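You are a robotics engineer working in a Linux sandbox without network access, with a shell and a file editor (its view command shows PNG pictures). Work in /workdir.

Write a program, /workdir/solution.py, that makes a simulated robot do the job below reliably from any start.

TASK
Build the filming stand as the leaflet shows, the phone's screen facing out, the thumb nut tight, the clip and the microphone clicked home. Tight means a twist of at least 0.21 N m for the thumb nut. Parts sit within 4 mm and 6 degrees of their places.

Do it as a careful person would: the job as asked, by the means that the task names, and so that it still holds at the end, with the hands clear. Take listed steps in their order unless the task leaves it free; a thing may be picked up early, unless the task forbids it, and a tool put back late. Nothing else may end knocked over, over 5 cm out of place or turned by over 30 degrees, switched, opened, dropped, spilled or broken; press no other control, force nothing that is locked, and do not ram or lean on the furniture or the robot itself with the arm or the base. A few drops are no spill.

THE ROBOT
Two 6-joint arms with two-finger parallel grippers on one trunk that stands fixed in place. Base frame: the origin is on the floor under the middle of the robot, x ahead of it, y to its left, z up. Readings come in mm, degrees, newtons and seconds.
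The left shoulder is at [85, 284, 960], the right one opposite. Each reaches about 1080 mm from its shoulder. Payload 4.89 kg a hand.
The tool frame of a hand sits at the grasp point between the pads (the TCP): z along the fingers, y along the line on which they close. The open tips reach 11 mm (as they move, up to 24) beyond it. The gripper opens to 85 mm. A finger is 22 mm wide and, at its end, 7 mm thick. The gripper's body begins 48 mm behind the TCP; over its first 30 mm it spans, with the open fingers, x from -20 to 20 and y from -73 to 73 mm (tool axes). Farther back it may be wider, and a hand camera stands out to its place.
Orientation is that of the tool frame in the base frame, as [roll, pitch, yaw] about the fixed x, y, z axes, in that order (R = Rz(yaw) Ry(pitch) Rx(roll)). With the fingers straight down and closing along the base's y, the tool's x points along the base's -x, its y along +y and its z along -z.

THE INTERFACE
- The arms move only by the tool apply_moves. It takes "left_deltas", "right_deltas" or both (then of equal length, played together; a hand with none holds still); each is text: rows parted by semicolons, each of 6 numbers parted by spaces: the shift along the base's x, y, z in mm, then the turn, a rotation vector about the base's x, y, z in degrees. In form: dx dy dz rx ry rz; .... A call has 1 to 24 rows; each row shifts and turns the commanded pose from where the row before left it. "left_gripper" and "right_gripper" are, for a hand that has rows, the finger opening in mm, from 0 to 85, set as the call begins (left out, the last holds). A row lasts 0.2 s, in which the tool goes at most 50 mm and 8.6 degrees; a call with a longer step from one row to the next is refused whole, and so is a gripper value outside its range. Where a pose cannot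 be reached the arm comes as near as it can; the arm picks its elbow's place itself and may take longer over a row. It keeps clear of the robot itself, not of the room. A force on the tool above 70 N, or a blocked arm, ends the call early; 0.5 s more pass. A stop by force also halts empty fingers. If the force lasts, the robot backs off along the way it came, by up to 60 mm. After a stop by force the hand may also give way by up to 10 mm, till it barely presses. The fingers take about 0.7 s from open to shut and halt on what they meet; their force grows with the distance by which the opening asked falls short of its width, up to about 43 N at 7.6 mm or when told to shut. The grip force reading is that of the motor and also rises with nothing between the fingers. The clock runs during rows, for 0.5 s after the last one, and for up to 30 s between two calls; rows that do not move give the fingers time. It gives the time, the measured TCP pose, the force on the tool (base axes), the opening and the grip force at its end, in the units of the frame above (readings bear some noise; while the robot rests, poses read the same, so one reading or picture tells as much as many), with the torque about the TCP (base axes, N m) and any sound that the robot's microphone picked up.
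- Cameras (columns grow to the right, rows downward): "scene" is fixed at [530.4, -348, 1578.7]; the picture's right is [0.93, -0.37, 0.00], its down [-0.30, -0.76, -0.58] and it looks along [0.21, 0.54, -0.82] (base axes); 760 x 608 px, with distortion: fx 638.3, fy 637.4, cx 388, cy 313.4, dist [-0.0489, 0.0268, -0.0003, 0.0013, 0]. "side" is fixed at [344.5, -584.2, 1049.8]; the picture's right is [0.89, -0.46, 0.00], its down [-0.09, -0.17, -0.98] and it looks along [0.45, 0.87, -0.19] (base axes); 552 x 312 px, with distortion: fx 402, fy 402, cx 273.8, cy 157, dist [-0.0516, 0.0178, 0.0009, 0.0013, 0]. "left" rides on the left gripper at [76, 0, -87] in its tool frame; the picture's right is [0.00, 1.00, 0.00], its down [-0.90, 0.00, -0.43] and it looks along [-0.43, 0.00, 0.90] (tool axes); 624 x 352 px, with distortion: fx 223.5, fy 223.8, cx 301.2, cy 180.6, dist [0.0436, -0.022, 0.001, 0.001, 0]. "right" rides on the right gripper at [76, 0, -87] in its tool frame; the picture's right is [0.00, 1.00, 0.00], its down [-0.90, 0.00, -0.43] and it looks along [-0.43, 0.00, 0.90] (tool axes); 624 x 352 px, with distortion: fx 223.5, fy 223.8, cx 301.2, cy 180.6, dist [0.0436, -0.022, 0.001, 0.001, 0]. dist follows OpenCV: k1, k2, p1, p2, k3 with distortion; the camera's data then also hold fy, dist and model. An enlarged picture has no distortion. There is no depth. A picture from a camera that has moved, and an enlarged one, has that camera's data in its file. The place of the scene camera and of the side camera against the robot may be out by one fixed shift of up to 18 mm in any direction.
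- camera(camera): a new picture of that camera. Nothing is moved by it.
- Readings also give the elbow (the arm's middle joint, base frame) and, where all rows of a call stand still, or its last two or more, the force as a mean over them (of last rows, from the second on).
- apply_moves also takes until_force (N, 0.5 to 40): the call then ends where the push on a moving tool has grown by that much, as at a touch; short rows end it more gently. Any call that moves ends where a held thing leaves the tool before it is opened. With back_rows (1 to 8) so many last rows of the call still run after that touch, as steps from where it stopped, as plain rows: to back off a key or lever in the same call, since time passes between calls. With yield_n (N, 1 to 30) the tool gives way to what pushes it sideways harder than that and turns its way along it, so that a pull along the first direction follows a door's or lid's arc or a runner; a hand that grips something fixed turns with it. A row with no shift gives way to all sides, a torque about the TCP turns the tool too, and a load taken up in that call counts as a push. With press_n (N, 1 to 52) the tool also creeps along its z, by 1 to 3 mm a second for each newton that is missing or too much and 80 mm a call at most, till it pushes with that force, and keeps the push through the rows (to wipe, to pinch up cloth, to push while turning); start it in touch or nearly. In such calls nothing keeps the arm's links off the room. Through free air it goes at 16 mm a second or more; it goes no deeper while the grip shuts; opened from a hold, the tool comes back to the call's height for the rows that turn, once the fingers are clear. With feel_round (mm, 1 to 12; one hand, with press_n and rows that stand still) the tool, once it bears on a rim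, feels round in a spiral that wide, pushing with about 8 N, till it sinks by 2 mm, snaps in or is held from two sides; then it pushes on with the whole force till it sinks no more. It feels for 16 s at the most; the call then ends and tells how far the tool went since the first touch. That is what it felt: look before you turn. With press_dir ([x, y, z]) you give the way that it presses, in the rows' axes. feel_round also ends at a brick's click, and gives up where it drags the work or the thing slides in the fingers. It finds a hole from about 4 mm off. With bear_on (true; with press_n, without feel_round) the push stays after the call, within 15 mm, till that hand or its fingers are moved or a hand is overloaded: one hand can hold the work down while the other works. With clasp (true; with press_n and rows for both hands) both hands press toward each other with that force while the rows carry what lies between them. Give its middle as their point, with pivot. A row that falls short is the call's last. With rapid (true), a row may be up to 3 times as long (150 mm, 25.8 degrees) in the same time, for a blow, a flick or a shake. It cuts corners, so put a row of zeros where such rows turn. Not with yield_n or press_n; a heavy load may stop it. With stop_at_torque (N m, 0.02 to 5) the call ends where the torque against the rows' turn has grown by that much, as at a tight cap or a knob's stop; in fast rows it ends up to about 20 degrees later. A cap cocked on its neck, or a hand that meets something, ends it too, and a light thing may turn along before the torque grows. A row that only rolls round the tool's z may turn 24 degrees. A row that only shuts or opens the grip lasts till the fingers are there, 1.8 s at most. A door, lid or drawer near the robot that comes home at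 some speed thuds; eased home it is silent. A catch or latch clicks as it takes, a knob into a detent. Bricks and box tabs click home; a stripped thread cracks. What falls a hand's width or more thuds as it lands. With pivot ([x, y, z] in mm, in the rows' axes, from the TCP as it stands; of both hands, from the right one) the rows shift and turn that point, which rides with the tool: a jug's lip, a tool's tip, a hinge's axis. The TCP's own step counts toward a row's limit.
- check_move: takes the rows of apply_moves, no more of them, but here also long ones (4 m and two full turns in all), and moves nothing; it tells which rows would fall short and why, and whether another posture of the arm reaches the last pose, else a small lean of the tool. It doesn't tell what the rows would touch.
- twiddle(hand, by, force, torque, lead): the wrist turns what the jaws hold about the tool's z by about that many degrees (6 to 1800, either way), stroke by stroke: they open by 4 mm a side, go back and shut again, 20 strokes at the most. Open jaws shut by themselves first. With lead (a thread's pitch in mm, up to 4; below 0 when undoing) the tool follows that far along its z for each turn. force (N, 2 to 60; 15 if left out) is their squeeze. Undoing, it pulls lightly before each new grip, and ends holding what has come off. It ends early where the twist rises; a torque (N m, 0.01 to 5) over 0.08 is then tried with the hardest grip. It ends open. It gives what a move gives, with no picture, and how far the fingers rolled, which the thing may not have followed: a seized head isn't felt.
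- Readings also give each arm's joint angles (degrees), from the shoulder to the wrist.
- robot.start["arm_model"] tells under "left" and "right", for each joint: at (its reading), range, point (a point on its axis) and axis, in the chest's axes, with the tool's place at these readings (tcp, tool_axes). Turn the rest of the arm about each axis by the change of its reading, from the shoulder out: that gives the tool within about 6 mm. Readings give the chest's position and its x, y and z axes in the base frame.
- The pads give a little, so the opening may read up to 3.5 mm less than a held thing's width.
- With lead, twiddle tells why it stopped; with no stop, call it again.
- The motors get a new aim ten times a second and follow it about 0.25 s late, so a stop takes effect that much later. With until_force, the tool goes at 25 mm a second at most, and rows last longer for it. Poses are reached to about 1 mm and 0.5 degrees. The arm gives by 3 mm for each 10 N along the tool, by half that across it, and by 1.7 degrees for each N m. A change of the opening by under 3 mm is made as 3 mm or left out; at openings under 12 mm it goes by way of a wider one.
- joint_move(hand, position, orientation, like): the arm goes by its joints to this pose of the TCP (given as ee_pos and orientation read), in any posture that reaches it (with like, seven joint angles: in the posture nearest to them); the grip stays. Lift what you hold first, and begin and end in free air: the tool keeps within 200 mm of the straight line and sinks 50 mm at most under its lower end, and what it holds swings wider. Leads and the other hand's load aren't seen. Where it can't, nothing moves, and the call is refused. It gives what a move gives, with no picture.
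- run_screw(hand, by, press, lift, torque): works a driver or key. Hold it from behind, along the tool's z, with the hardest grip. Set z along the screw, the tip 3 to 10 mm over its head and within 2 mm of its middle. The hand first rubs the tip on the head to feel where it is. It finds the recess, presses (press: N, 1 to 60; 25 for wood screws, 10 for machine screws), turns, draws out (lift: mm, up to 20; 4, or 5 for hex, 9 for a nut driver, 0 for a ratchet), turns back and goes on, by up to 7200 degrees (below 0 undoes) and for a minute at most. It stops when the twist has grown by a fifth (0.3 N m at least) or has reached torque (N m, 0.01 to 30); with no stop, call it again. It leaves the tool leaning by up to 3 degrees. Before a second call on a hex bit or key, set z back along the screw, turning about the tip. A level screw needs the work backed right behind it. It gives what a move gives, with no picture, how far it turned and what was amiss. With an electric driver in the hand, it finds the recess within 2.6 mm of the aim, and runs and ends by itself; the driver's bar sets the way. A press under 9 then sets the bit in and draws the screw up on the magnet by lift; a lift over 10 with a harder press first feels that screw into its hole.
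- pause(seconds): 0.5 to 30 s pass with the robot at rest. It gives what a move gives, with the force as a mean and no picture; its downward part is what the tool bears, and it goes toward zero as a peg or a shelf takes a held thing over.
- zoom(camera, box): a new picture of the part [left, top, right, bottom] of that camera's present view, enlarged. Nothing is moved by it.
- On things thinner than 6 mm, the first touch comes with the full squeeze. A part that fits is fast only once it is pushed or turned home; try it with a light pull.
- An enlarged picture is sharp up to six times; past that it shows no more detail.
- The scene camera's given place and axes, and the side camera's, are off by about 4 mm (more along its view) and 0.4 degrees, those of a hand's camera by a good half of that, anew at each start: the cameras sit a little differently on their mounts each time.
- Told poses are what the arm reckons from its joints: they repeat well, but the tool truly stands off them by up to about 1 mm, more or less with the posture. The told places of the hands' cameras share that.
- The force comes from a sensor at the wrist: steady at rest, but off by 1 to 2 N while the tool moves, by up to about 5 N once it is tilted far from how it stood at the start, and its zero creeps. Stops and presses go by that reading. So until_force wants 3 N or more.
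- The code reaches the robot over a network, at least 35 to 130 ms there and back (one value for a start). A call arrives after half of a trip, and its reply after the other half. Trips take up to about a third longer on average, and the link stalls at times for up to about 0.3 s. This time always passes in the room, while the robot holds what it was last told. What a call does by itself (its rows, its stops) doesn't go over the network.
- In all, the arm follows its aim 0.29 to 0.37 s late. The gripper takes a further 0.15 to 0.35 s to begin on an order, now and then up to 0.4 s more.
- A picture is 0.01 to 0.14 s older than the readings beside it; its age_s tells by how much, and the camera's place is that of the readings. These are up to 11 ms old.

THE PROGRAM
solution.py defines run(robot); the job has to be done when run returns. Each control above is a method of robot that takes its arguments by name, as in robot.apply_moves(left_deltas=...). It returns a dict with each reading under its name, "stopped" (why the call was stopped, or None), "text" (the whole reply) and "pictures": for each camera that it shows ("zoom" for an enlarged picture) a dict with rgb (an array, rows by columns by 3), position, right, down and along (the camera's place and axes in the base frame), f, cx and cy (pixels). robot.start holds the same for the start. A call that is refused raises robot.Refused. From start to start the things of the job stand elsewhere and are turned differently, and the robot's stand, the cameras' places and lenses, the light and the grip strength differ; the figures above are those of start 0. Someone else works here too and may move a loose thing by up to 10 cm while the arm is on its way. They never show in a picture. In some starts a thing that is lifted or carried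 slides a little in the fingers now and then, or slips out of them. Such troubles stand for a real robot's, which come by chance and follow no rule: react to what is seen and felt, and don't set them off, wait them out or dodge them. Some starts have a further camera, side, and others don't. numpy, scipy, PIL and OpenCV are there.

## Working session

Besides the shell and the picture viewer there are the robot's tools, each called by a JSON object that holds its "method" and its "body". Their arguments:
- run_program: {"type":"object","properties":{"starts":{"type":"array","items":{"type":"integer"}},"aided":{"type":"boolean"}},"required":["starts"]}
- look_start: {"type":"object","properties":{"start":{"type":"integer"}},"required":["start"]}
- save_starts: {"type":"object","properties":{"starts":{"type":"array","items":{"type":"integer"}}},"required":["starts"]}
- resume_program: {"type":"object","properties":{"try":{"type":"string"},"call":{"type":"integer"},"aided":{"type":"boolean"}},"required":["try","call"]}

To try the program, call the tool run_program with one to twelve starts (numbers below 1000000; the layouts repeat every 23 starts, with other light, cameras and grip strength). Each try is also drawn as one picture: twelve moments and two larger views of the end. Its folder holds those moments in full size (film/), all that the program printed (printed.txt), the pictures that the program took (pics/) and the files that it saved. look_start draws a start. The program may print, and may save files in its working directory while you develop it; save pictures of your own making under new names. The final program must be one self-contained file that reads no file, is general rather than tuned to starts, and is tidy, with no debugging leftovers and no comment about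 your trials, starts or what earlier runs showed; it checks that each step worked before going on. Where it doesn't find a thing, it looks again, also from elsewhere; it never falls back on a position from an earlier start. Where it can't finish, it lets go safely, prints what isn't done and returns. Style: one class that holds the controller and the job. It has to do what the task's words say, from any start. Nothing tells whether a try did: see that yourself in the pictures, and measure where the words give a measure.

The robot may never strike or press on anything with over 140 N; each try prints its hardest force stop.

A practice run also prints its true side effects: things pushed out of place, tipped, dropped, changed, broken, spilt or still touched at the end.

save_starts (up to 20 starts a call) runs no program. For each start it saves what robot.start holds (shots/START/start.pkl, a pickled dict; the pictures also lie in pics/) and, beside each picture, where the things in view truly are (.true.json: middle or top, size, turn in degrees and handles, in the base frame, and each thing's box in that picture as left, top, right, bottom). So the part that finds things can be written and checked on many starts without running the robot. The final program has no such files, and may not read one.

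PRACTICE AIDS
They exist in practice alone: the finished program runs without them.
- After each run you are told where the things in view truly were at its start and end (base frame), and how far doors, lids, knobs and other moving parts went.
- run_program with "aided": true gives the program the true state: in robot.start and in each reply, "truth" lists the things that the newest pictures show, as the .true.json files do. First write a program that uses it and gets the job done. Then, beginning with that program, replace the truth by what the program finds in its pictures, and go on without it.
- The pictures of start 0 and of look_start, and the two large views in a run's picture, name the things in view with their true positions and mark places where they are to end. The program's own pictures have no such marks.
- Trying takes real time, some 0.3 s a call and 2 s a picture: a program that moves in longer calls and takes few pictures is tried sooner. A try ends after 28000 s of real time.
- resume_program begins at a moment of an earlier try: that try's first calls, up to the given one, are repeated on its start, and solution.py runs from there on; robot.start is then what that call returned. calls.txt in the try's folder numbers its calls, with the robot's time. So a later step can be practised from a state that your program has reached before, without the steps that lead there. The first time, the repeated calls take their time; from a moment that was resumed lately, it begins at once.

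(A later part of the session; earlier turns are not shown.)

```bash
cd /workdir; sed -n 290,620p src/z_job.py
```

```text
                if rise == 0:
                    found.append(best_pose(name, rough[-1], views, play(name, resting), cell, mounts))
        if fallen:
            pose, score = propped_pose(name, np.vstack(rough), views, mounts)
            found.append((pose, score - 0.04))
        if name in SLOTS and 'rest' in self.things:
            poses = slot_poses(name, self.things['rest'], range(-45, 46, 3), (-20, 20), (-3, 0, 3), fallen)
            found.append(best_pose(name, poses, views, SLOTTED, 3.0, mounts))
        return max(found, key=lambda result: result[1])

    def find(self, name, views, **options):
        """Takes the result of a search as a thing's pose if it is good enough; gives its score."""
        pose, score = self.search(name, views, **options)
        if score > FOUND:
            self.things[name] = pose
        return score

    def calibrate(self, views):
        """Fits the cameras' mounting errors together with the poses of the things found so far."""
        guesses = [guess(name, pose, play(name, pose), views) for name, pose in without(self.things, 'leaflet').items()]
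        errors = fit(guesses, AS_TOLD, reach=4)
        self.things.update({item.name: item.pose for item in guesses})
        self.correct(views, errors)

    def correct(self, views, errors):
        for source, error in errors.items():
            self.mount_errors[source] = self.mount_errors[source] @ error
            for view in views:
                if view.source == source:
                    view.camera = view.camera @ error

    def take_stock(self, views):
        """Finds the parts and all else on the table and calibrates the cameras by them; gives each part's score."""
        for source in AS_TOLD:
            whites = [table_white(view, self.table) for view in views if view.source == source]
            whites = [white for white in whites if white is not None]
            if whites:
                self.whites[source] = np.median(whites, axis=0)
        for view in views:
            view.things, view.white = self.things, self.whites[view.source]
        fixed, views = views[0], views[:0:-1]
        scores = {}
        for name in SEARCH_ORDER:
            scores[name] = self.find(name, views, mounts=AS_TOLD if name in SEARCH_ORDER[:3] else None)
            if name == 'rest':
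                self.calibrate(views)
            if name == 'clip':
                self.correct([fixed], {'scene': camera_shift(fixed, without(self.things, 'leaflet'))})
                views.append(fixed)
                self.calibrate(views)
        self.calibrate(views)
        for name in SEARCH_ORDER:
            if scores[name] < SURE + 0.12:
                scores[name] = self.find(name, views)
        self.clutter = find_clutter(views, self.table)
        return without(scores, 'leaflet')

    def nearest_hands(self, point):
        return sorted(HANDS, key=lambda hand: np.linalg.norm(place(SIDE[hand], ARM_FOOT) - point))

    def sightings(self, name, around):
        """Looks round a point, then all over the table, from ever new sides; yields a thing's poses and scores."""
        views, places = [], [] if around is None else [around] * 2
        for middle in places + [place(self.table, (x, -130, 0)) for x in (-430, -150, 130) * 2]:
            views[:0] = map(self.panorama, self.watch_anew(patch(middle), views, *OVERVIEW))
            if len(views) >= 2:
                near = around if len(views) == 2 else None
                pose, score = self.search(name, [*views[:3], self.panorama('scene')], near, 300, fallen=True)
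                if score > FOUND:
                    yield pose, score

    def confirm(self, name, pose):
        """Searches again, in enlarged views, where a thing may be; gives the pose and its score."""
        points = place(pose @ shift(*SHAPES[name].middle), wall(*np.outer(SHAPES[name].half + 15, (-1, 1))))
        views = self.close_views(points)
        views[:0] = self.close_views(points, self.watch_anew(points, views, *OVERVIEW))
        return self.search(name, views, place(pose, CORES[name][0]), 45, fallen=True)

    def look_for(self, name, around=None):
        """Finds a thing that isn't where it was thought to be, in any pose."""
        former = {part: self.things.pop(part) for part in (name, *(self.mounted if name == 'base' else ()))
                  if part in self.things}
        best, most = None, LIKELY
        for sighting, first in self.sightings(name, around):
            pose, score = self.confirm(name, sighting)
            score = max(score, (score + first) / 2)
            if score > most:
                best, most = pose, score
            if score > SURE:
                break
        if best is None:
            self.things.update(former)
            raise RuntimeError(f'the {name} is nowhere to be seen')
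        self.things[name] = best
        self.things.update((part, self.seat_of(part)) for part in self.mounted if part not in self.things)
        self.just_seen.add(name)
        self.unoriented |= {name} & MARKS.keys()

    def displaced(self, hand, name):
        """Those of a part and its loose neighbours that seem to have been moved."""
        here, names = self.things[name][:3, 3], set()
        views = [self.view(hand, [(0, 0, 1, 1)]), *self.close_views(patch(here), ['scene'])]
        for other, pose in without(self.things, 'leaflet', *self.just_seen, *self.mounted).items():
            (score,), (shown,) = evidence(other, pose[None], views, 3.0)
            if other == name or (np.linalg.norm(pose[:3, 3] - here) < 220 and shown > 0.3 and score < 0.35):
                found, merit = self.search(other, views, place(pose, CORES[other][0]), 125)
                if merit > LIKELY and evidence(other, found[None], views, 3.0)[0][0] > score + 0.12:
                    names.add(other)
        return names

    def orient(self, name, either_end):
        """Makes sure which face of the phone is its screen and, if in doubt, which end of a part is its top."""
        pose, views = self.things[name], []
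        middle, (width, _, height) = place(pose, SHAPES[name].middle), SHAPES[name].half
        face = place(pose, grid(np.linspace(-width, width, 4), np.linspace(0, 2 * height, 3)).reshape(-1, 3)[:, [0, 2, 1]])
        eyes = [middle + pose[:3, :3] @ (turn('y', angle)[:3, 0] * 300) for angle in range(0, 360, 30)]
        hands = self.nearest_hands(middle)
        for hand in hands[0], *hands, *hands:
            if self.go_and_watch(hand, face, (250, 330, 430), (25, 35, 45, 65), eyes):
                views += self.close_views(face, [hand])
                eyes.append(self.camera(hand)[:3, 3])
            front = sum(screen_votes(self.things[name], view) for view in views) if name == 'phone' else 1.0
            pose = self.things[name] if front >= 0 else flipped(name, self.things[name], 'z')
            top = sum(top_votes(name, pose, view) for view in views) if either_end else 1.0
            if abs(front) > 0.45 and (abs(top) > 0.45 or (name == 'phone' and pose[2, 1] < -0.8)):
                break
        self.things[name] = pose if top >= 0 else flipped(name, pose, 'y')
        if abs(top) > 0.2:
            self.unoriented.discard(name)

    # ---- planning

    def layout_before(self, name, things):
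        """The other things as they will stand when a part's turn comes, and that part's place."""
        things = dict(things)
        for part, (parent, seat, _) in SEATS.items():
            if part == name:
                return self.obstacles(without(things, name)), things[parent] @ seat
            if part not in self.mounted:
                things[part] = things[parent] @ seat

    def spots_for(self, name, things, upright):
        """Where a part can be put down among some things."""
        spots = free_spots(name, self.table, things, upright)
        if name in SLOTS:
            spots += list(slot_poses(name, self.things['rest'], (0, -20, 20), [SLOTS[name]], [0], not upright))
        return spots

    def next_move(self, name, site=None):
        """The move of a part to its seat, or else to a spot from which its seat is easier to reach.

        With a site, the part has to make room for the base there.
        """
        later, seat = self.layout_before(name, self.things if site is None else self.things | {'base': site})
        now, here = self.obstacles(without(self.things, name)), self.things[name]
        taking, seating = pick_options(name, here, later), seat_options(name, seat, later)
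        direct = taking.cost + seating.cost + self.setbacks[name] + (0 if site is None else np.inf)
        if direct.min() > seating.cost.min() + DETOUR:
            spots = [here] + self.spots_for(name, now + later, lean(here) < 10)
            options = [pick_options(name, here, now)] + [grip_options(name, spot, LIFT) for spot in spots[1:]]
            awkward, unchecked = (lean(np.array(spots)) > 10) + 2.0 * (name in SLOTS), np.arange(len(spots)) > 0
            for _ in range(60):
                costs = np.array([option.cost for option in options]) + (awkward + 0.3 * unchecked)[:, None, None]
                costs[0] += self.setbacks[name]
                route = cheapest_route(costs, np.r_[direct.min() + awkward[0], (costs[1:] + seating.cost).min((1, 2))])
                if not route:
                    break
                states = [state for state, _, _ in route if unchecked[state]]
                if not states:
                    state, hand, index = route[0]
                    return plan_move(name, hand, index, options[0], options[state], spots[state])
                for state in states:
                    options[state], unchecked[state] = grip_options(name, spots[state], LIFT, now + later), False
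        if np.isfinite(direct.min()):
            return plan_move(name, *np.unravel_index(direct.argmin(), direct.shape), taking, seating)
        return None

    def site_cost(self, things, takings, thorough=True):
        """How hard the whole job is in a layout."""
        total = 0.0
        for name, taking in takings.items():
            later, seat = self.layout_before(name, things)
            seating = seat_options(name, seat, later if thorough else None).cost
            if name in SLOTS and thorough:
                taking = pick_options(name, things[name], later).cost
            detour = np.inf if name in SLOTS else seating.min() + DETOUR
            total += min((taking + seating).min(), detour, 30) ** 2
        return total ** 0.5

    def base_move(self, site, things):
        """The move of the base to a site among some things, and its cost."""
        room = self.obstacles(without(things, 'base'))
        taking, leaving = (grip_options('base', pose, LIFT, room, 35) for pose in (self.things['base'], site))
        costs = taking.cost + leaving.cost + self.setbacks['base']
        return plan_move('base', *np.unravel_index(costs.argmin(), costs.shape), taking, leaving, site), costs.min()

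    def choose_site(self):
        """Where the base has all seats within reach, and the parts in its way there; None if it stands well."""
        takings = {name: pick_options(name, self.things[name], self.obstacles(without(self.things, name))).cost
                   for name in SEATS}
        best, least, checks = None, self.site_cost(self.things, takings), 0
        if least < 11:
            return None
        loose = {name: self.things[name] for name in SEATS if name not in SLOTS}
        fixed = self.obstacles(without(self.things, 'base', *loose))
        for site, effort, blocking in base_sites(self.things['base'], self.table, fixed, loose)[:600]:
            if effort + 6 > least or (checks > 12 and least < 25):
                break
            things = without(self.things, *blocking) | {'base': site}
            if seat_options('nut', self.layout_before('nut', things)[1]).cost.min() > 2:
                continue
            if effort + 1 + self.site_cost(things, takings, False) < least:
                cost, checks = effort + self.base_move(site, things)[1] + self.site_cost(things, takings), checks + 1
                if cost < least:
                    best, least = (site, blocking), cost
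        return best

    # ---- handling

    def make_way(self, move):
        """Puts the other arm clear of a move, and where it can watch the seat."""
        name, other = move.name, OTHER[move.hand]
        target = self.layout_before(name, self.things)[1] if move.spot is None else move.spot
        rise = SEATS[name][2] + 8 if move.spot is None else LIFT
        start, end = self.things[name] @ move.take, target @ move.leave
        postures = joints_for(move.hand, np.array([
            shift(z=rise) @ end, end, shift(z=rise + 50) @ end, end @ shift(z=-move.back),
            start, start @ shift(z=-move.back), shift(z=170) @ start]))
        postures = postures[~np.isnan(postures[:, 0])]
        if move.spot is None or slotted(name, target):
            own = (tool_pose(move.hand, postures[0]) @ HAND_CAMERA)[:3, 3]
            eyes = [*both_sides([own], target[:3, 3]), self.camera('scene')[:3, 3]]
            if self.go_and_watch(other, joint_points(name, shift(z=rise) @ target, target),
                                 (220, 300, 400, 520), (10, 25, 40), eyes, postures):
                return
        if arm_gap(other, self.joints(other), self.tool_balls(other), self.surroundings(other, postures)[-1:]) < 20:
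            self.park(other, postures)

    def locate(self, hand, name):
        """Measures a loose part from close by; finds it and its neighbours anew if they have been moved."""
        pose, mounts = self.things[name], CALIBRATED | {hand: (1e-3,) * 6}
        views, middle = self.close_views(place(pose, PART_BALLS[name][:, :3])), shift(*place(pose, SHAPES[name].middle))
        part = likeliest(name, pose, middle @ PUSHES @ inverse(middle) @ pose, play(name, pose), views, middle, mounts)
        fit([part], mounts, reach=3)
        self.things[name] = part.pose
        moved = self.displaced(hand, name) | (set() if part.support > SUPPORTED else {name})
        for other in sorted(moved, key=SEARCH_ORDER.index):
            self.look_for(other, self.things[other][:3, 3])
        return not moved

    def pick_up(self, move):
        """Grips a part and lifts it; tells whether the hand has it."""
        name, hand = move.name, move.hand
        hover = move.take @ shift(z=-move.back)
        self.grip(hand, move.opening)
        if not self.reach(hand, self.things[name] @ hover):
            return False
        if not self.locate(hand, name):
            move.outdated = True
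            return False
        self.just_seen.clear()
        goal = self.things[name] @ move.take
        self.line(hand, self.things[name] @ hover)
        if not self.line(hand, goal, pace=5, until_force=8):
            self.settle(hand, goal)
            off = to_twist(inverse(goal) @ self.tool(hand)) * [1, 0, 1, 0, 1, 0]
            self.grip(hand, SOFT_GRIPS.get(name, 0))
            self.held = SimpleNamespace(name=name, hand=hand, width=move.width, grip=move.leave @ from_twist(off),
                                        origin=goal @ inverse(move.leave), views=[])
            self.slipped = self.clicked = False
            if self.holding():
                del self.things[name]
                self.line(hand, shift(z=LIFT) @ self.tool(hand), pace=8)
                return True
        self.let_go(move)
        return False

    def holding(self):
        """Whether the hand has its part the way it took it."""
        if self.held is None or self.slipped:
            return False
        width = SOFT_GRIPS.get(self.held.name, self.held.width)
        return abs(self.width(self.held.hand) - width) < min(4, 0.7 * width)

    def regain(self):
        """After a slip, measures anew what the fingers still have; tells whether they have the part."""
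        if self.held is None or self.holding():
            return self.holding()
        self.call('pause', seconds=1.0)
        name, self.held.width = self.held.name, self.width(self.held.hand)
        self.slipped = self.held.width < EMPTY
        if not self.slipped and not self.gauge(self.known()[name]):
            self.slipped = name in SOFT_GRIPS
        return self.holding()

    def let_go(self, move):
        """Opens the fingers and draws the hand back."""
        self.held = None
        self.grip(move.hand, opening_for(move.width))
        self.line(move.hand, self.tool(move.hand) @ shift(z=-move.back))

    def host_guess(self, host, seat, views, mounts):
        """A guess at the pose of a thing on which a part has its seat."""
        seat = shift(*seat[:3, 3])
        poses = seat @ PUSHES @ inverse(seat) @ self.things[host]
        return likeliest(host, self.things[host], poses, ON_STAND, views, seat, mounts)

    def gauge(self, target, host=None):
        """Measures the held part in the fingers, and also what it goes on; tells whether both showed."""
        if not self.holding():
            return False
        name, hand = self.held.name, self.held.hand
        tool, pose, mounts = self.tool(hand), self.known()[name], CALIBRATED | {hand: OWN_CAMERA}
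        views = self.close_views(joint_points(name, pose, target))
        part = likeliest(name, pose, tool @ SLIDES @ inverse(self.held.grip), IN_HAND, views, tool, mounts)
        hosts = [self.host_guess(host, target, views + self.held.views, mounts)] if host else []
        fit([part, *hosts], mounts, reach=3)
        if refuted(part):
            return False
        self.held.grip = inverse(part.pose) @ tool
        for found in hosts:
            if refuted(found):
                self.held.views = []
                self.look_for('rest' if host == 'rest' else 'base', target[:3, 3])
                return False
            self.held.views = self.held.views or [view for view in views if view.source == hand]
            self.move_along(host, found.pose @ inverse(self.things[host]))
        return True

    def move_along(self, name, motion):
        """Corrects the pose of a part of the stand and of all that sits on it."""
```

```bash
cd /workdir; cat dev/hooks.py; cat dev/make.py
```

```text
# ================================================================ development hooks
import pickle, time, os, traceback, inspect
np.set_printoptions(precision=1, suppress=True, linewidth=200)
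SHORT = {'filming stand base': 'base', 'power bank': 'bank', 'stand pole': 'pole', 'cross bar': 'bar', 'thumb nut': 'nut',
         'phone cradle': 'cradle', 'phone': 'phone', 'phone clip': 'clip', 'video light': 'light', 'light battery': 'battery',
         'warm filter': 'filter', 'microphone': 'mic', 'foam windscreen': 'foam'}
LOG = open('log.txt', 'w'); T0 = time.time(); G = SimpleNamespace(depth=0, n=0, b=None, pic=0)
def log(*a): print('%4d %4.0f %4.0f ' % (G.n, time.time() - T0, G.b.reading['time']) + ' ' * G.depth + ' '.join(map(str, a)), file=LOG, flush=True)
class Spy:
    def __init__(s, r): s.r = r; s.start = r.start; s.truth = {}; s.Refused = r.Refused
    def __getattr__(s, k):
        def f(**a):
            o = getattr(s.r, k)(**a); G.n += 1
            for t in o.get('truth') or []: s.truth[SHORT.get(t['name'], t['name'])] = dict(t, call=G.n)
            keep = [l for l in o['text'].split('\n') if l and not l.startswith(('left_', 'right_', 'time', 'chest', 'truth', 'right joints', 'left joints', 'hardest', 'stops so', 'stopped'))]
            if k != 'zoom' and o['stopped']: keep.append(o['stopped'].replace('the force on the tool changed by as much as was asked', 'touch'))
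            if keep and k != 'zoom': log('>>', k, inspect.stack()[3].function, ' | '.join(keep)[:300])
            return o
        return f
def draw(view, name, pose, im, col, err):
    shape = SHAPES[name]; pose = view.camera @ inverse(view.camera @ err) @ pose
    P = place(pose, shape.point[visible(shape, place(inverse(pose), view.camera[:3, 3]))])
    for u in project(view, P[unblocked(P, view.camera[:3, 3], without(view.things, name)) & in_sight(view, P)])[0].clip(-1e4, 1e4):
        cv2.circle(im, tuple((u * 16).astype(int)), 11, col, -1, cv2.LINE_AA, 4)
def slim(v): return dict(source=v.source, rgb=v.rgb, camera=v.camera, f=v.f, centre=v.centre, cover=v.cover.clip(0, 6e4).astype(np.uint16), things=dict(v.things), white=v.white)
def error(name, pose, age=5):
    t = G.b.robot.truth.get(name)
    if not t or t['call'] < G.n - age: return ''
    d = place(pose, SHAPES[name].middle) - t['centre']; per = PERIODS[name] or 1e-9
    return 'err %s yaw %.1f tilt %.1f/%s' % (d, (heading(pose) - t['yaw'] + per / 2) % per - per / 2, lean(pose), t['tilt'])
_fit = fit
def fit(guesses, mounts=None, reach=2.5):
    errors = _fit(guesses, mounts, reach)
    who = inspect.stack()[1].function
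    if who in ('locate', 'gauge', 'offset'):
        G.pic += 1; ims = []; views = []
        for item in guesses:
            old = (G.b.known()[item.name] if item.name in G.b.known() else item.first)
            log('fit%d' % G.pic, item.name, ''.join(v.source[0] for v in item.views), 'sup %.2f/%d' % (item.support, item.seen), to_twist(inverse(item.pivot) @ item.pose @ inverse(old) @ item.pivot), 'RIVAL' * (not np.allclose(old, item.first, atol=1e-3)), error(item.name, item.pose))
            views += [v for v in item.views if not any(v is w for w in views)]
        for v in views:
            im = (255 * (v.rgb / 255.) ** 0.75).astype(np.uint8)
            for item, col in zip(guesses, ((0, 255, 0), (255, 0, 255))):
                if any(v is w for w in item.views): draw(v, item.name, item.pose, im, col, errors[v.source])
            ims.append(cv2.resize(im, (624, 352)) if im.shape[0] < 400 else cv2.resize(im, (440, 352)))
        if ims: cv2.imwrite('fit%03d.jpg' % G.pic, np.hstack(ims)[..., ::-1])
        pickle.dump(dict(views=[slim(v) for v in views], mounts=mounts, reach=reach, truth=dict(G.b.robot.truth),
                         guesses=[dict(name=g.name, pose=g.first, spread=g.spread, pivot=g.pivot, views=[[v is w for w in views].index(True) for v in g.views]) for g in guesses]), open('fit%03d.pkl' % G.pic, 'wb'))
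    return errors
_search = StandBuilder.search
def search(self, name, views, *a, **k):
    pose, score = _search(self, name, views, *a, **k); who = inspect.stack()[1].function
    if who in ('sightings', 'confirm'):
        G.pic += 1; log('search%d' % G.pic, who, name, '%.2f' % score, '' if pose is None else (pose[:3, 3], error(name, pose, 30)), self.robot.truth.get(name, {}).get('centre'))
        pickle.dump(dict(views=[slim(v) for v in views], name=name, a=a, k=k, truth=dict(self.robot.truth), table=self.table, things=self.things), open('search%03d.pkl' % G.pic, 'wb'))
    if who == 'displaced' and pose is not None:
        e = evidence(name, np.array([self.things[name], pose]), views, 3.0)[0]
        log('check', name, 'old %.2f new %.2f merit %.2f d %.0f' % (*e, score, np.linalg.norm(place(pose, SHAPES[name].middle) - place(self.things[name], SHAPES[name].middle))))
    if who == 'find': G.scores = getattr(G, 'scores', {}); G.scores[name] = G.scores.get(name, []) + [score]
    return pose, score
StandBuilder.search = search
_stock = StandBuilder.take_stock
def take_stock(self, views):
    pickle.dump(dict(views=[slim(v) for v in views], table=self.table, truth=dict(self.robot.truth)), open('survey.pkl', 'wb'))
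    r = _stock(self, views); log('stock', ' '.join(n + ' ' + '>'.join('%.2f' % x for x in v) for n, v in G.scores.items()))
    for n, p in self.things.items():
        t = self.robot.truth.get(n)
        if t and n != 'leaflet' and np.linalg.norm(place(p, SHAPES[n].middle) - t['centre']) > 4: log('WRONG', n, error(n, p, 99))
    return r
StandBuilder.take_stock = take_stock
def brief(x):
    if isinstance(x, SimpleNamespace) and hasattr(x, 'take'): return '<%s %s #%d %s>' % (x.name, x.hand, x.index, 'seat' if x.spot is None else x.spot[:2, 3])
    if isinstance(x, np.ndarray): return str(x[:3, 3] if x.shape == (4, 4) else x if x.size < 7 else '..')
    if isinstance(x, (list, tuple)): return '[%d]' % len(x) if len(x) > 2 or not all(np.isscalar(v) or isinstance(v, np.ndarray) for v in x) else ' '.join(map(brief, x))
    if isinstance(x, dict): return '{}'
    return '%.2f' % x if isinstance(x, float) else str(x)
def wrap(name, mode):
    inner = getattr(StandBuilder, name)
    def outer(self, *a, **k):
        if name == 'bring' and not k:
            pickle.dump({k: v for k, v in self.__dict__.items() if k not in ('robot', 'reading')}, open('state_%s_%d.pkl' % (a[0], G.n), 'wb'))
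        before = mode == 1 and not k.get('early')
        if before: log(name, *map(brief, a))
        G.depth += before
        try: r = inner(self, *a, **k)
        finally: G.depth -= before
        hand = self.held.hand if self.held else None
        extra = 'F %s w %.1f/%.0f' % (self.force(hand) - self.free, self.width(hand), self.reading[hand + '_finger_force']) if hand and name in ('lower', 'pick_up') else ''
        bad = r is not None and isinstance(r, (bool, np.bool_)) and not r
        if mode == 0 or bad or extra: log('FAIL' * bad, name, *([] if before or name == 'lower' else map(brief, a[:1])), '->', brief(r), extra)
        return r
    setattr(StandBuilder, name, outer)
for _n in ('carry', 'put_down', 'put_back', 'look_for', 'move_base', 'orient', 'shove', 'press_down', 'tighten_again', 'bring', 'give_up'): wrap(_n, 1)
for _n in ('lower', 'tighten', 'offset', 'choose_site'): wrap(_n, 0)
for _n in ('pick_up', 'put_on', 'park', 'go_and_watch', 'locate', 'reach', 'travel', 'can_leave', 'come_over', 'insert', 'secure', 'gauge'): wrap(_n, 2)
_ease = StandBuilder.ease
def ease(self, hand):
    f = self.force(hand) - self.free
    if np.linalg.norm(f) > 4: log('ease', f, 'h %.1f' % self.height_over(self.seat_of(self.held.name)) if self.held and self.held.name in SEATS else '')
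    _ease(self, hand)
StandBuilder.ease = ease
_pick = StandBuilder.pick_up
def pick_up(self, move):
    ok = _pick(self, move); G.dropped = getattr(G, 'dropped', set())
    if ok and move.name in G.drops and move.name not in G.dropped and self.holding():
        G.dropped.add(move.name); rng = np.random.default_rng(G.n); T = self.tool(move.hand)
        way = unit((place(SIDE[move.hand], ARM_FOOT) - T[:3, 3]) * [1, 1, 0]) * 30 + [0, 0, 80]
        self.line(move.hand, shift(*way) @ T); self.line(move.hand, apply_step(self.tool(move.hand), np.r_[0, 0, 0, rng.normal(0, 9, 3)]))
        self.rows(move.hand, np.tile(np.r_[rng.normal(0, 8, 2), 10, 0, 0, 0], (3, 1)), **{move.hand + '_gripper': min(85.0, move.width + 14)})
        self.grip(move.hand, SOFT_GRIPS.get(move.name, 0)); self.slipped = True; log('INJECTED DROP', move.name)
    return ok
StandBuilder.pick_up = pick_up
_bring = StandBuilder.bring
def bring(self, name, early=False):
    if not G.drops: return _bring(self, name, **({'early': True} if early else {}))
    if SEATS[name][0] not in ('base', *self.mounted) and not early: return
    try: _bring(self, name, **({'early': True} if early else {}))
    except RuntimeError as e: log('Error gave up', e); G.depth = 0
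StandBuilder.bring = bring
def verdict(b):
    T = b.robot.truth; out = []
    if 'base' not in T: return
    base = shift(*T['base']['centre'][:2], TABLE_HEIGHT) @ turn('z', T['base']['yaw']); P = {'base': base}
    for n, (p, s, _) in SEATS.items():
        P[n] = P[p] @ s
        if n in T: out.append('%s %.0f' % (n, np.linalg.norm(place(P[n], SHAPES[n].middle) - T[n]['centre'])))
    log('VERDICT', ' '.join(out))
def run(robot):
    b = G.b = StandBuilder.__new__(StandBuilder); spy = Spy(robot)
    key = int(abs(robot.start['right_ee_pos'][0]) * 10 + abs(robot.start['left_ee_pos'][1]) * 10 + robot.start['pictures']['scene']['f'] * 10)
    G.drops = DROPS[key % len(DROPS)] if DROPS else (); b.reading = robot.start; log('drops', G.drops)
    try:
        if RESUME:
            b.__init__(spy); b.__dict__.update(pickle.load(open(RESUME, 'rb'))); b.reading = robot.pause(seconds=0.5); G.n = int(RESUME[:-4].split('_')[-1]) + 1
            for name in SEATS:
                if name not in b.mounted:
                    b.bring(name)
                    if name == UNTIL: break
        else:
            b.__init__(spy); b.run()
        if spy.truth: b.view('scene', [(0, 0, 1, 1)]); verdict(b)
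    except Exception: traceback.print_exc(file=LOG); print(traceback.format_exc()[-600:])
    print('mounted', len(b.mounted), 'calls', G.n, 'real %.0f' % (time.time() - T0), 'cpu %.0f' % time.process_time()); LOG.close()
import glob,sys,os
s=''.join(open(f).read() for f in sorted(glob.glob('/workdir/src/[a-z]_*.py')))
if sys.argv[1]!='final':
    s+='\nRESUME=%r;UNTIL=%r\n'%(sys.argv[2] if len(sys.argv)>2 else None,sys.argv[3] if len(sys.argv)>3 else None)+'DROPS=%s\n'%os.environ.get('DROPS','()')+open('/workdir/dev/hooks.py').read()
open('/workdir/solution.py','w').write(s);compile(s,'s','exec')
```

```bash
cd /workdir; python dev/make.py final; cat src/f_find.py
```

```text
# ---------------------------------------------------------------- finding things

TABLE_HEIGHT = 740.0
# The least share of a model's edges that a picture has to bear out.
SUPPORTED = 0.35
# Ranges of hue, saturation and brightness, the table's colour counting as white.
PALE, DARK = ((-140, 220), (0, 0.25), (0.45, 9)), ((-140, 220), (0, 0.25), (0, 0.72))
COLOURS = {
    'base': DARK, 'cradle': DARK, 'mic': DARK, 'pole': PALE, 'leaflet': PALE,
    'light': ((-140, 220), (0, 0.7), (0.2, 9)),
    'bar': ((-140, -50), (0.04, 0.25), (0.3, 9)), 'bank': ((-35, 26), (0.15, 0.8), (0.3, 9)),
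    'nut': ((12, 36), (0.6, 9), (0, 9)), 'clip': ((61, 110), (0.24, 9), (0, 9)),
    'foam': ((-75, -35), (0.3, 9), (0, 9)), 'battery': ((135, 190), (0.25, 9), (0, 0.85)),
    'filter': ((38, 62), (0.55, 9), (0, 9)), 'rest': ((42, 72), (0.15, 0.85), (0, 9)),
    'phone': ((-140, 220), (0, 0.6), (0, 9))}
# Points inside each thing at which its colour is looked for; the first one leads the search.
CORES = {
    'base': [(0, 0, 9), (60, 40, 9), (-60, 40, 9), (60, -40, 9), (-60, -40, 9)],
    'bank': [(0, 0, 30), (32, 0, 30), (-32, 0, 30)], 'pole': [(0, 0, 60), (0, 0, 20), (0, 0, 105)],
    'bar': [(0, 0, 6), (50, 25, 6), (-50, 25, 6), (95, 25, 6), (-95, 25, 6)],
    'nut': [(0, 0, 9), (10, 0, 12), (-10, 0, 12), (0, 10, 12), (0, -10, 12)],
    'cradle': [(0, 0, 15), (0, 9.5, 55), (0, 9.5, 90), (50, 0, 20), (-50, 0, 20)],
    'phone': [(0, 0, 35)], 'clip': [(0, -3, 7), (8, -8, 7), (-8, -8, 7)],
    'light': [(0, 0, 20), (0, -8, 62)], 'battery': [(0, 0, 25), (0, 0, 12), (0, 0, 45)],
    'filter': [(0, 0, 40), (22, 0, 50), (-22, 0, 50)], 'mic': [(0, 0, 35), (0, 0, 7), (0, 0, 50)],
    'foam': [(0, 0, 22), (0, 0, 36)], 'leaflet': [(0, 0, 130), (100, 0, 280), (190, 0, 280)],
    'rest': [(0, 0, 14), (45, 29, 14), (-45, 29, 14), (45, -30, 14), (-45, -30, 14)]}
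# The turn about z after which a thing looks the same; 0 for round things.
PERIODS = {name: 360 for name in CORES} | {'nut': 0, 'mic': 0, 'foam': 0} | dict.fromkeys(
    ('bank', 'pole', 'battery', 'filter'), 180)


def grid(xs, ys, z=0.0):
    return np.stack(np.broadcast_arrays(xs[None, :], ys[:, None], z), -1)


def patch(middle):
    """Points on the table top round a spot."""
    return grid(np.linspace(-130, 130, 5) + middle[0], np.linspace(-130, 130, 5) + middle[1], TABLE_HEIGHT).reshape(-1, 3)


def find_table(views, cell=6.0):
    """Pose and contrast of the table top: the rectangle that is brighter than all around it."""
    axis = np.arange(-2100, 2100, cell)
    points = grid(axis, axis, TABLE_HEIGHT)
    slopes = np.zeros((len(axis), len(axis), 2), np.float32)
    for view in views:
        light = np.log(sample(view.tone.min(2), project(view, points)[0]) + 20)
        seen = cv2.erode(in_sight(view, points).astype(np.uint8), np.ones((7, 7)))
        slope = np.stack(np.gradient(cv2.GaussianBlur(light, (0, 0), 1.5))[::-1], -1)
        slopes += seen[..., None] * slope / (np.linalg.norm(slope, axis=-1, keepdims=True) + 0.05)
    length, depth = (SHAPES['table'].corners.max(0)[:2] / cell).round().astype(int)
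    middle, best = len(axis) / 2, (0.0, None)
    for angle in np.arange(-180, 0, 1.0):
        warp = cv2.getRotationMatrix2D((middle, middle), angle, 1)
        turned = cv2.warpAffine(slopes, warp, slopes.shape[:2]) @ warp[:, :2].T.astype(np.float32)
        ends = cv2.boxFilter(turned[..., 0], -1, (1, 2 * depth), normalize=False)
        sides = cv2.boxFilter(turned[..., 1], -1, (2 * length, 1), normalize=False)
        score = (np.roll(ends, length, 1) - np.roll(ends, -length, 1)
                 + np.roll(sides, depth, 0) - np.roll(sides, -depth, 0))
        row, column = np.unravel_index(score.argmax(), score.shape)
        if score.max() > best[0]:
            best = score.max(), turn('z', angle) @ shift(axis[column], axis[row], TABLE_HEIGHT)
    return best[1], best[0] / (4 * (length + depth))


def table_white(view, table):
    """The colour of the table top in a view."""
    points = place(table, grid(np.arange(-650, 650, 20), np.arange(-340, 340, 20))).reshape(-1, 3)
    points = points[in_sight(view, points)]
    return np.median(sample(view.tone, project(view, points)[0]), axis=0) if len(points) > 200 else None


def colour_at(view, pixels):
    """Hue, saturation and brightness against the table's colour."""
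    red, green, blue = np.moveaxis(sample(view.tone, pixels) / view.white + 0.08, -1, 0)
    mean, x, y = (red + green + blue) / 3, red - green, (red + green) / 2 - blue
    return np.stack([(np.degrees(np.arctan2(y, x)) + 140) % 360 - 140, np.hypot(x, y) / mean, mean - 0.08], -1)


def has_colour(name, view, pixels):
    colour, (low, high) = colour_at(view, pixels), np.transpose(COLOURS[name])
    return ((colour >= low) & (colour <= high)).all(-1)


def edge_map(view, scale, tolerance):
    """Strength of the edges of eight directions near each pixel, and the map's pixels per picture pixel.

    scale: the picture's pixels per millimetre; tolerance: how near (mm) an edge has to be.
    """
    shrink = min(1.0, 0.7 ** np.round(np.log(scale * tolerance / 2.5) / -np.log(0.7)))
    size = 2 * int(np.clip(round(scale * shrink * tolerance), 1, 4)) + 1
    if (shrink, size) not in view.maps:
        tone = cv2.resize(view.tone, None, fx=shrink, fy=shrink, interpolation=cv2.INTER_AREA)
        dx, dy = (cv2.Sobel(tone, cv2.CV_32F, i, 1 - i) / 8 for i in (1, 0))
        contrast = np.sqrt((dx * dx + dy * dy).mean(2)) / (tone.mean(2) + 25)
        angle = np.arctan2(2 * (dx * dy).sum(2), (dx * dx - dy * dy).sum(2))
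        floor = 0.012 + 2 * np.median(contrast)
        strength = contrast ** 2 / (contrast ** 2 + floor ** 2)
        strength *= (contrast / (cv2.dilate(contrast, np.ones((3, 3))) + 1e-9)) ** 2
        disc = cv2.getStructuringElement(cv2.MORPH_ELLIPSE, (size, size))
        layers = [cv2.dilate((255 * strength * np.cos(angle - np.float32(i * np.pi / 4)).clip(0) ** 2).astype(np.uint8),
                             disc) for i in range(8)]
        view.maps = dict(list(view.maps.items())[-3:])
        view.maps[shrink, size] = cv2.merge([cv2.addWeighted(layers[i], 1, layers[i - 4], -0.35, 0) for i in range(8)])
    return view.maps[shrink, size], shrink


def edge_templates(shape, eyes, count=48):
    """For each eye (in the shape's frame): rows of (point, tangent) spread over the edges in sight."""
    rays = unit(eyes - shape.middle)
    keys = (np.round(np.degrees(np.arccos(rays[:, 2])) / 15) * 100
            + np.round(np.degrees(np.arctan2(rays[:, 1], rays[:, 0])) / 15) % 24).astype(int)
    keys, index = np.unique(keys, return_inverse=True)
    for key in set(keys) - set(shape.templates):
        ray = (turn('z', 15 * (key % 100) + 0.5) @ turn('y', 15 * (key // 100) + 0.5))[:3, 2]
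        rows = visible(shape, shape.middle + 500 * ray)
        length = np.cumsum(shape.weight[rows] * np.linalg.norm(np.cross(shape.tangent[rows], ray), axis=1))
        rows = rows[np.searchsorted(length, (np.arange(count) + 0.5) / count * length[-1])]
        shape.templates[key] = np.c_[shape.point[rows], shape.tangent[rows]].astype(np.float32)
    return np.array([shape.templates[key] for key in keys])[index]


def open_depth(view, name):
    """Per pixel, the depth up to which neither the robot nor another known thing is in the way."""
    depths, (right, down, along, height) = view.cover.copy(), view.camera[2]
    for other, pose in without(view.things, name).items():
        for solid, _ in SHAPES[other].bodies:
            corners = place(pose, solid.corners)
            pixels, depth = project(view, corners)
            low, high = (limit.clip(0, view.size).astype(int) for limit in (pixels.min(0), pixels.max(0) + 2))
            if depth.min() > 20 and (high > low).all():
                part = depths[low[1]:high[1], low[0]:high[0]]
                mask = cv2.fillConvexPoly(np.zeros(part.shape, np.uint8), contour(pixels - low), 1) > 0
                x, y = ((np.arange(low[i], high[i]) - view.centre[i]) / view.f for i in (0, 1))
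                above = (corners[:, 2].max() + 3 - height) / np.minimum(right * x + down * y[:, None] + along, -0.05)
                before = max(depth.min() - 15, 0.6 * depth.max())
                np.minimum(part, np.clip(above, before, max(before, depth.max())), out=part, where=mask)
    depths[[0, -1]] = depths[:, [0, -1]] = 0
    return depths


def view_evidence(name, poses, view, depths, tolerance):
    """For each pose: how well a view bears it out (0 to 1), and how much that view counts."""
    in_camera = (inverse(view.camera) @ poses).astype(np.float32)
    rows = edge_templates(SHAPES[name], inverse(in_camera)[:, :3, 3])
    back = in_camera[:, :3, :3].swapaxes(1, 2)
    points, tangents = rows[..., :3] @ back + in_camera[:, None, :3, 3], rows[..., 3:] @ back
    depth = np.maximum(points[..., 2], 1)
    flat = points[..., :2] / depth[..., None]
    along = tangents[..., :2] - flat * tangents[..., 2:]
    direction = (np.arctan2(along[..., 1], along[..., 0]) * (8 / np.pi) + 12.5).astype(int) % 8
    pixels = (view.centre + view.f * flat).astype(np.float32)
    seen = depth < sample(depths, pixels)
    if not seen.any():
        return np.zeros(len(poses)), np.zeros(len(poses))
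    scale = view.f / np.median(depth[seen][::7])
    layers, shrink = edge_map(view, scale, tolerance)
    column, row = (((pixels[..., i] + 0.5) * shrink).clip(0, layers.shape[1 - i] - 1).astype(int) for i in (0, 1))
    edges = (layers[row, column, direction] * seen).sum(1) / (255 * seen.sum(1).clip(1))
    pixels, depth = project(view, place(poses, CORES[name]))
    shown = depth < sample(depths, pixels)
    colour = ((has_colour(name, view, pixels) & shown).sum(1) + 0.25) / (shown.sum(1) + 0.5)
    return edges * (0.3 + 0.7 * np.minimum(1.4 * colour, 1)), seen.mean(1) ** 2 * min(scale, 2.0)


def evidence(name, poses, views, tolerance=1.5, keep=None):
    """How well the views bear out each pose of a thing, and how much of it they show.

    With keep, poses that fall behind are dropped view by view, down to that many.
    """
    total, weight, alive = np.zeros(len(poses)), np.zeros(len(poses)), np.arange(len(poses))
    for view in views:
        depths = open_depth(view, name)
        for part in np.array_split(alive, len(alive) // 4000 + 1):
            score, share = view_evidence(name, poses[part], view, depths, tolerance)
            total[part] += score * share
            weight[part] += share
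        if keep and len(alive) > keep:
            outlook, judged = total[alive] / (weight[alive] + 0.01), weight[alive] > 0.3
            if judged.any():
                alive = alive[~judged | (outlook >= min(np.quantile(outlook[judged], 0.6), 0.35))]
    scores = np.zeros(len(poses))
    scores[alive] = total[alive] / (weight[alive] + 0.15)
    return scores, weight


def resting_poses(name):
    """The ways in which a part can lie on z = 0; the way it is mounted comes first if it can stand so."""
    shape, period = SHAPES[name], PERIODS[name]
    corners = shape.corners - np.average(shape.boxes[:, :3], axis=0, weights=shape.boxes[:, 3:6].prod(1))
    downs, poses = [], []
    for down in sorted(convex(corners).planes[:, :3], key=lambda normal: normal[2]):
        if period == 0:
            down = np.array([np.hypot(*down[:2]), 0, down[2]])
        axis = unit(np.cross(down, (0, 0, -1)) + (0, 1e-9, 0))
        pose = from_twist(np.r_[0, 0, 0, axis * np.degrees(np.arccos(np.clip(-down[2], -1, 1)))])
        around = np.arange(90, 450, 30 if period else 180)
        tipped = turn('z', around) @ turn('x', 5) @ turn('z', -around) @ pose
        stable = place(tipped, corners)[..., 2].min(1).max() < place(pose, corners)[:, 2].min()
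        twins = (down, down * [-1, -1, 1]) if period == 180 else (down,)
        if stable and all(twin @ other < 0.96 for twin in twins for other in downs):
            downs.append(down)
            poses.append(shift(z=-place(pose, shape.corners)[:, 2].min()) @ pose)
    return poses


RESTING = {name: resting_poses(name) for name in CORES if name != 'leaflet'}


def table_poses(name, resting, spots, views, cell):
    """Poses of a thing at those spots (x, y) where the views show its colour and some edges."""
    core = place(resting, CORES[name][0])
    points = np.c_[spots, np.full(len(spots), TABLE_HEIGHT + core[2])]
    votes, weight = np.zeros(len(spots)), np.zeros(len(spots))
    for view in views:
        pixels, depth = project(view, points)
        seen = depth < sample(open_depth(view, name), pixels)
        if seen.any():
            scale = view.f / np.median(depth[seen])
            nearby = pixels[:, None] + 4 * scale * np.array([(0, 0), (1, 0), (-1, 0), (0, 1), (0, -1)])
            layers, shrink = edge_map(view, scale, cell)
            busy = cv2.dilate(layers.max(2), np.ones((int(24 * scale * shrink) + 1,) * 2)) > 110
            votes += seen * has_colour(name, view, nearby).any(1) * (0.5 + 0.5 * sample(busy, pixels * shrink))
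            weight += seen
    share = votes / (weight + 0.1)
    best = np.argsort(-share)[:8000]
    best = best[share[best] > 0.55]
    upright = lean(resting) < 1 or lean(resting) > 179
    period = PERIODS[name] if upright else 360
    radius = np.linalg.norm(place(resting, SHAPES[name].corners)[:, :2] - core[:2], axis=1).max()
    yaws = np.arange(0, max(period, 1), min(np.degrees(1.4 * cell / radius), 15))
    return (shift(*points[best].T[:, :, None]) @ (turn('z', yaws) @ shift(*-core) @ resting)).reshape(-1, 4, 4)


LEVEL = np.array([4, 4, 0.1, 0.05, 0.05, 6])
TIPPED = np.array([4, 4, 1, 1.5, 1.5, 6])
PROPPED = np.array([4, 4, 4, 5, 5, 6])
SLOTTED = np.array([3, 3, 0.2, 2, 2, 1.5])
# The parts that stand in the rest, and how far from its middle their slots are.
SLOTS = {'phone': -20.0, 'filter': 19.5}
# Where (x, z) the phone's back has its lenses and the battery's faces have their print.
MARKS = {'phone': (np.linspace(-64, -26, 14), np.linspace(43, 61, 7)),
         'battery': (np.linspace(-13, 13, 27), np.linspace(38, 46, 9))}
# How things are laid out, if not simply upright on the table.
AS_LAID_OUT = {'leaflet': [shift(z=3) @ turn('x', -29.5)], 'mic': RESTING['mic'][:2], 'phone': [], 'filter': []}


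def slotted(name, pose):
    return name in SLOTS and abs(pose[2, 1]) < 0.35


def play(name, pose):
    """How far a loose thing may be off a pose found for it."""
    if slotted(name, pose):
        return SLOTTED
    return TIPPED if lean(pose) > 1 else LEVEL


def front_runners(name, poses, views, cell, count):
    """Those of some rough poses that the views bear out best, no two of them alike."""
    corners = SHAPES[name].corners
    scores = evidence(name, poses, views, 0.8 * cell, keep=12000)[0]
    order = np.argsort(-scores)[:50 * count]
    order = order[scores[order] >= 0.75 * scores.max()]
    marks = place(poses[order], corners[spread_out(corners, 6)])
    chosen, free = [], np.ones(len(order), bool)
    while free.any() and len(chosen) < count:
        chosen.append(free.argmax())
        free &= np.linalg.norm(marks - marks[chosen[-1]], axis=-1).max(1) > 2.2 * cell
    return poses[order[chosen]]


def best_pose(name, poses, views, spread, cell, mounts=None, pivot=None):
    """The pose near one of some rough ones that the views bear out best, and its score."""
    if not len(poses):
        return None, 0.0
    found = [guess(name, pose, spread, views, pivot) for pose in front_runners(name, poses, views, cell, 6)]
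    for item in found:
        fit([item], mounts, reach=cell)
    poses = np.array([item.pose for item in found])
    scores, shown = evidence(name, poses, views, 0.5 * cell)
    scores += np.array([item.support for item in found]) * shown / (shown + 0.2)
    return poses[scores.argmax()], scores.max() / 2


def propped_pose(name, poses, views, mounts=None):
    """Like best_pose, for a thing that may lean on others: it is shaken into place in ever smaller steps."""
    shape, chance = SHAPES[name], np.random.default_rng(0)
    middle, corners = shift(*shape.middle), shape.corners[spread_out(shape.corners, 24)]
    angles = np.degrees(1 / np.hypot(np.roll(shape.half, 1), np.roll(shape.half, 2)))
    for step in (7, 6, 5, 4, 3, 2.5, 2) if len(poses) else ():
        best = front_runners(name, poses, views, step / 2 + 2, 16)
        shakes = from_twist(step * chance.normal(0, 1, (4000 // len(best), 6)) * np.r_[0.6, 0.6, 0.6, angles])
        poses = np.vstack([best, (best[:, None] @ middle @ shakes @ inverse(middle)).reshape(-1, 4, 4)])
        poses = shift(z=(TABLE_HEIGHT - place(poses, corners)[..., 2].min(1)).clip(0)) @ poses
    return best_pose(name, poses, views, PROPPED, 3.0, mounts)


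def likeliest(name, expected, others, spread, views, pivot, mounts):
    """A guess at an expected pose, unless the views plainly speak for one near some others."""
    kept, rival = (guess(name, pose, spread, views, pivot)
                   for pose in (expected, best_pose(name, others, views, spread, 3.0, mounts, pivot)[0]))
    for item in kept, rival:
        fit([item], mounts, reach=3)
    return guess(name, rival.pose if rival.support > kept.support + 0.06 else expected, spread, views, pivot)


def refuted(item):
    """Whether the views show enough of a guess's place to tell that the thing isn't there."""
    return item.seen > 40 and item.support < SUPPORTED


def slot_poses(name, rest, alongs, acrosses, tips, on_end):
    """Poses of a flat part that stands in the rest; the phone may also stand on end."""
    rolls = (0, 90, -90) if on_end and name == 'phone' else (0,)
    along, across, tipped, facing, roll = np.array(list(product(alongs, acrosses, tips, (0, 180), rolls)), float).T
    middle, half = SHAPES[name].middle, SHAPES[name].half
    return (rest @ shift(along, across, 6) @ turn('x', tipped) @ turn('z', facing)
            @ shift(z=np.where(roll, half[0], half[2])) @ turn('y', roll) @ shift(*-middle))


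def flipped(name, pose, axis):
    """A pose turned by half a turn about an axis through the part's middle."""
    middle = shift(*SHAPES[name].middle)
    return pose @ middle @ turn(axis, 180) @ inverse(middle)


def face_colours(name, pose, view, xs, zs):
    """How squarely a view faces a part's front (below 0: its back), and the colours of a grid on that face."""
    eye = view.camera[:3, 3]
    facing = -unit(place(inverse(pose), eye) - SHAPES[name].middle)[1]
    points = place(pose, grid(xs, zs, -SHAPES[name].half[1] * np.sign(facing)).reshape(-1, 3)[:, [0, 2, 1]])
    seen = in_sight(view, points) & unblocked(points, eye, without(view.things, name))
    if abs(facing) < 0.35 or seen.mean() < 0.3:
        return 0.0, np.ones((1, 3))
    return facing * seen.mean(), sample(view.tone, project(view, points[seen])[0]) / view.white


def screen_votes(pose, view):
    """From 1, where a view plainly shows the phone's screen to be in front, to -1 for its blue back."""
    facing, colours = face_colours('phone', pose, view, np.linspace(-66, 66, 12), np.linspace(30, 63, 5))
    return facing * np.clip(1 - np.percentile(colours[:, 2] - colours[:, 0], 80) / 0.03, -1, 1)


def top_votes(name, pose, view):
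    """From 1, where a view plainly shows a part's mark at the end where it belongs, to -1 for the other end."""
    (facing, here), (other, there) = (face_colours(name, end, view, *MARKS[name])
                                      for end in (pose, flipped(name, pose, 'y')))
    if name == 'phone' and facing > 0:
        return 0.0
    here, there = (np.ptp(np.percentile(np.log(colours[:, 0] + 0.05), (10, 90))) for colours in (here, there))
    return min(abs(facing), abs(other)) * np.clip((here - there) / 0.25, -1, 1)


def camera_shift(view, names):
    """The sideways shift of a view's camera that lays some known things onto their images."""
    steps = np.arange(-27.0, 28, 1.5)
    shifts = shift(*grid(steps, steps).reshape(-1, 3).T)
    total = 0
    for name in names:
        poses = view.camera @ inverse(shifts) @ inverse(view.camera) @ view.things[name]
        total += evidence(name, poses, [view], 2.5)[0] * np.linalg.norm(SHAPES[name].half) ** 0.5
    return shifts[np.argmax(total)]


def find_clutter(views, table, cell=10.0):
    """Boxes (table frame) around whatever else stands on the table: what all views show as not bare."""
    heights = np.arange(8, 150, 12.0)
    local = np.stack([grid(np.arange(-650, 651, cell), np.arange(-340, 341, cell), z) for z in heights])
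    points = place(table, local.reshape(-1, 3))
    taken, bare = np.zeros(len(points)), np.zeros(len(points))
    for view in views:
        pixels, depth = project(view, points)
        eye = place(inverse(table), view.camera[:3, 3])
        behind = eye + (local - eye) * eye[2] / (eye[2] - local[..., 2:])
        on_table = (np.abs(behind[..., :2]) < SHAPES['table'].half[:2] - 15).all(-1).ravel()
        seen = on_table & (sample(open_depth(view, None), pixels) > depth + 300)
        _, saturation, brightness = colour_at(view, pixels).T
        plain = (saturation < 0.17) & (brightness > 0.5)
        taken += seen & ~plain
        bare += seen & plain
    filled = ((taken >= 2) & (bare <= 0.2 * taken)).reshape(local.shape[:3])
    tops = (filled * (heights[:, None, None] + 12)).max(0) * filled[:4].any(0)
    count, labels = cv2.connectedComponents((tops > 0).astype(np.uint8))
    clutter = []
    for label in range(1, count):
        middles, half = local[0][labels == label], tops[labels == label] / 2
        if filled[:, labels == label].sum() >= 25:
            sizes = np.full((len(half), 2), cell)
            clutter.append(obstacle(np.c_[middles[:, :2], half, sizes, half, sizes[:, 0]]))
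    return clutter
```

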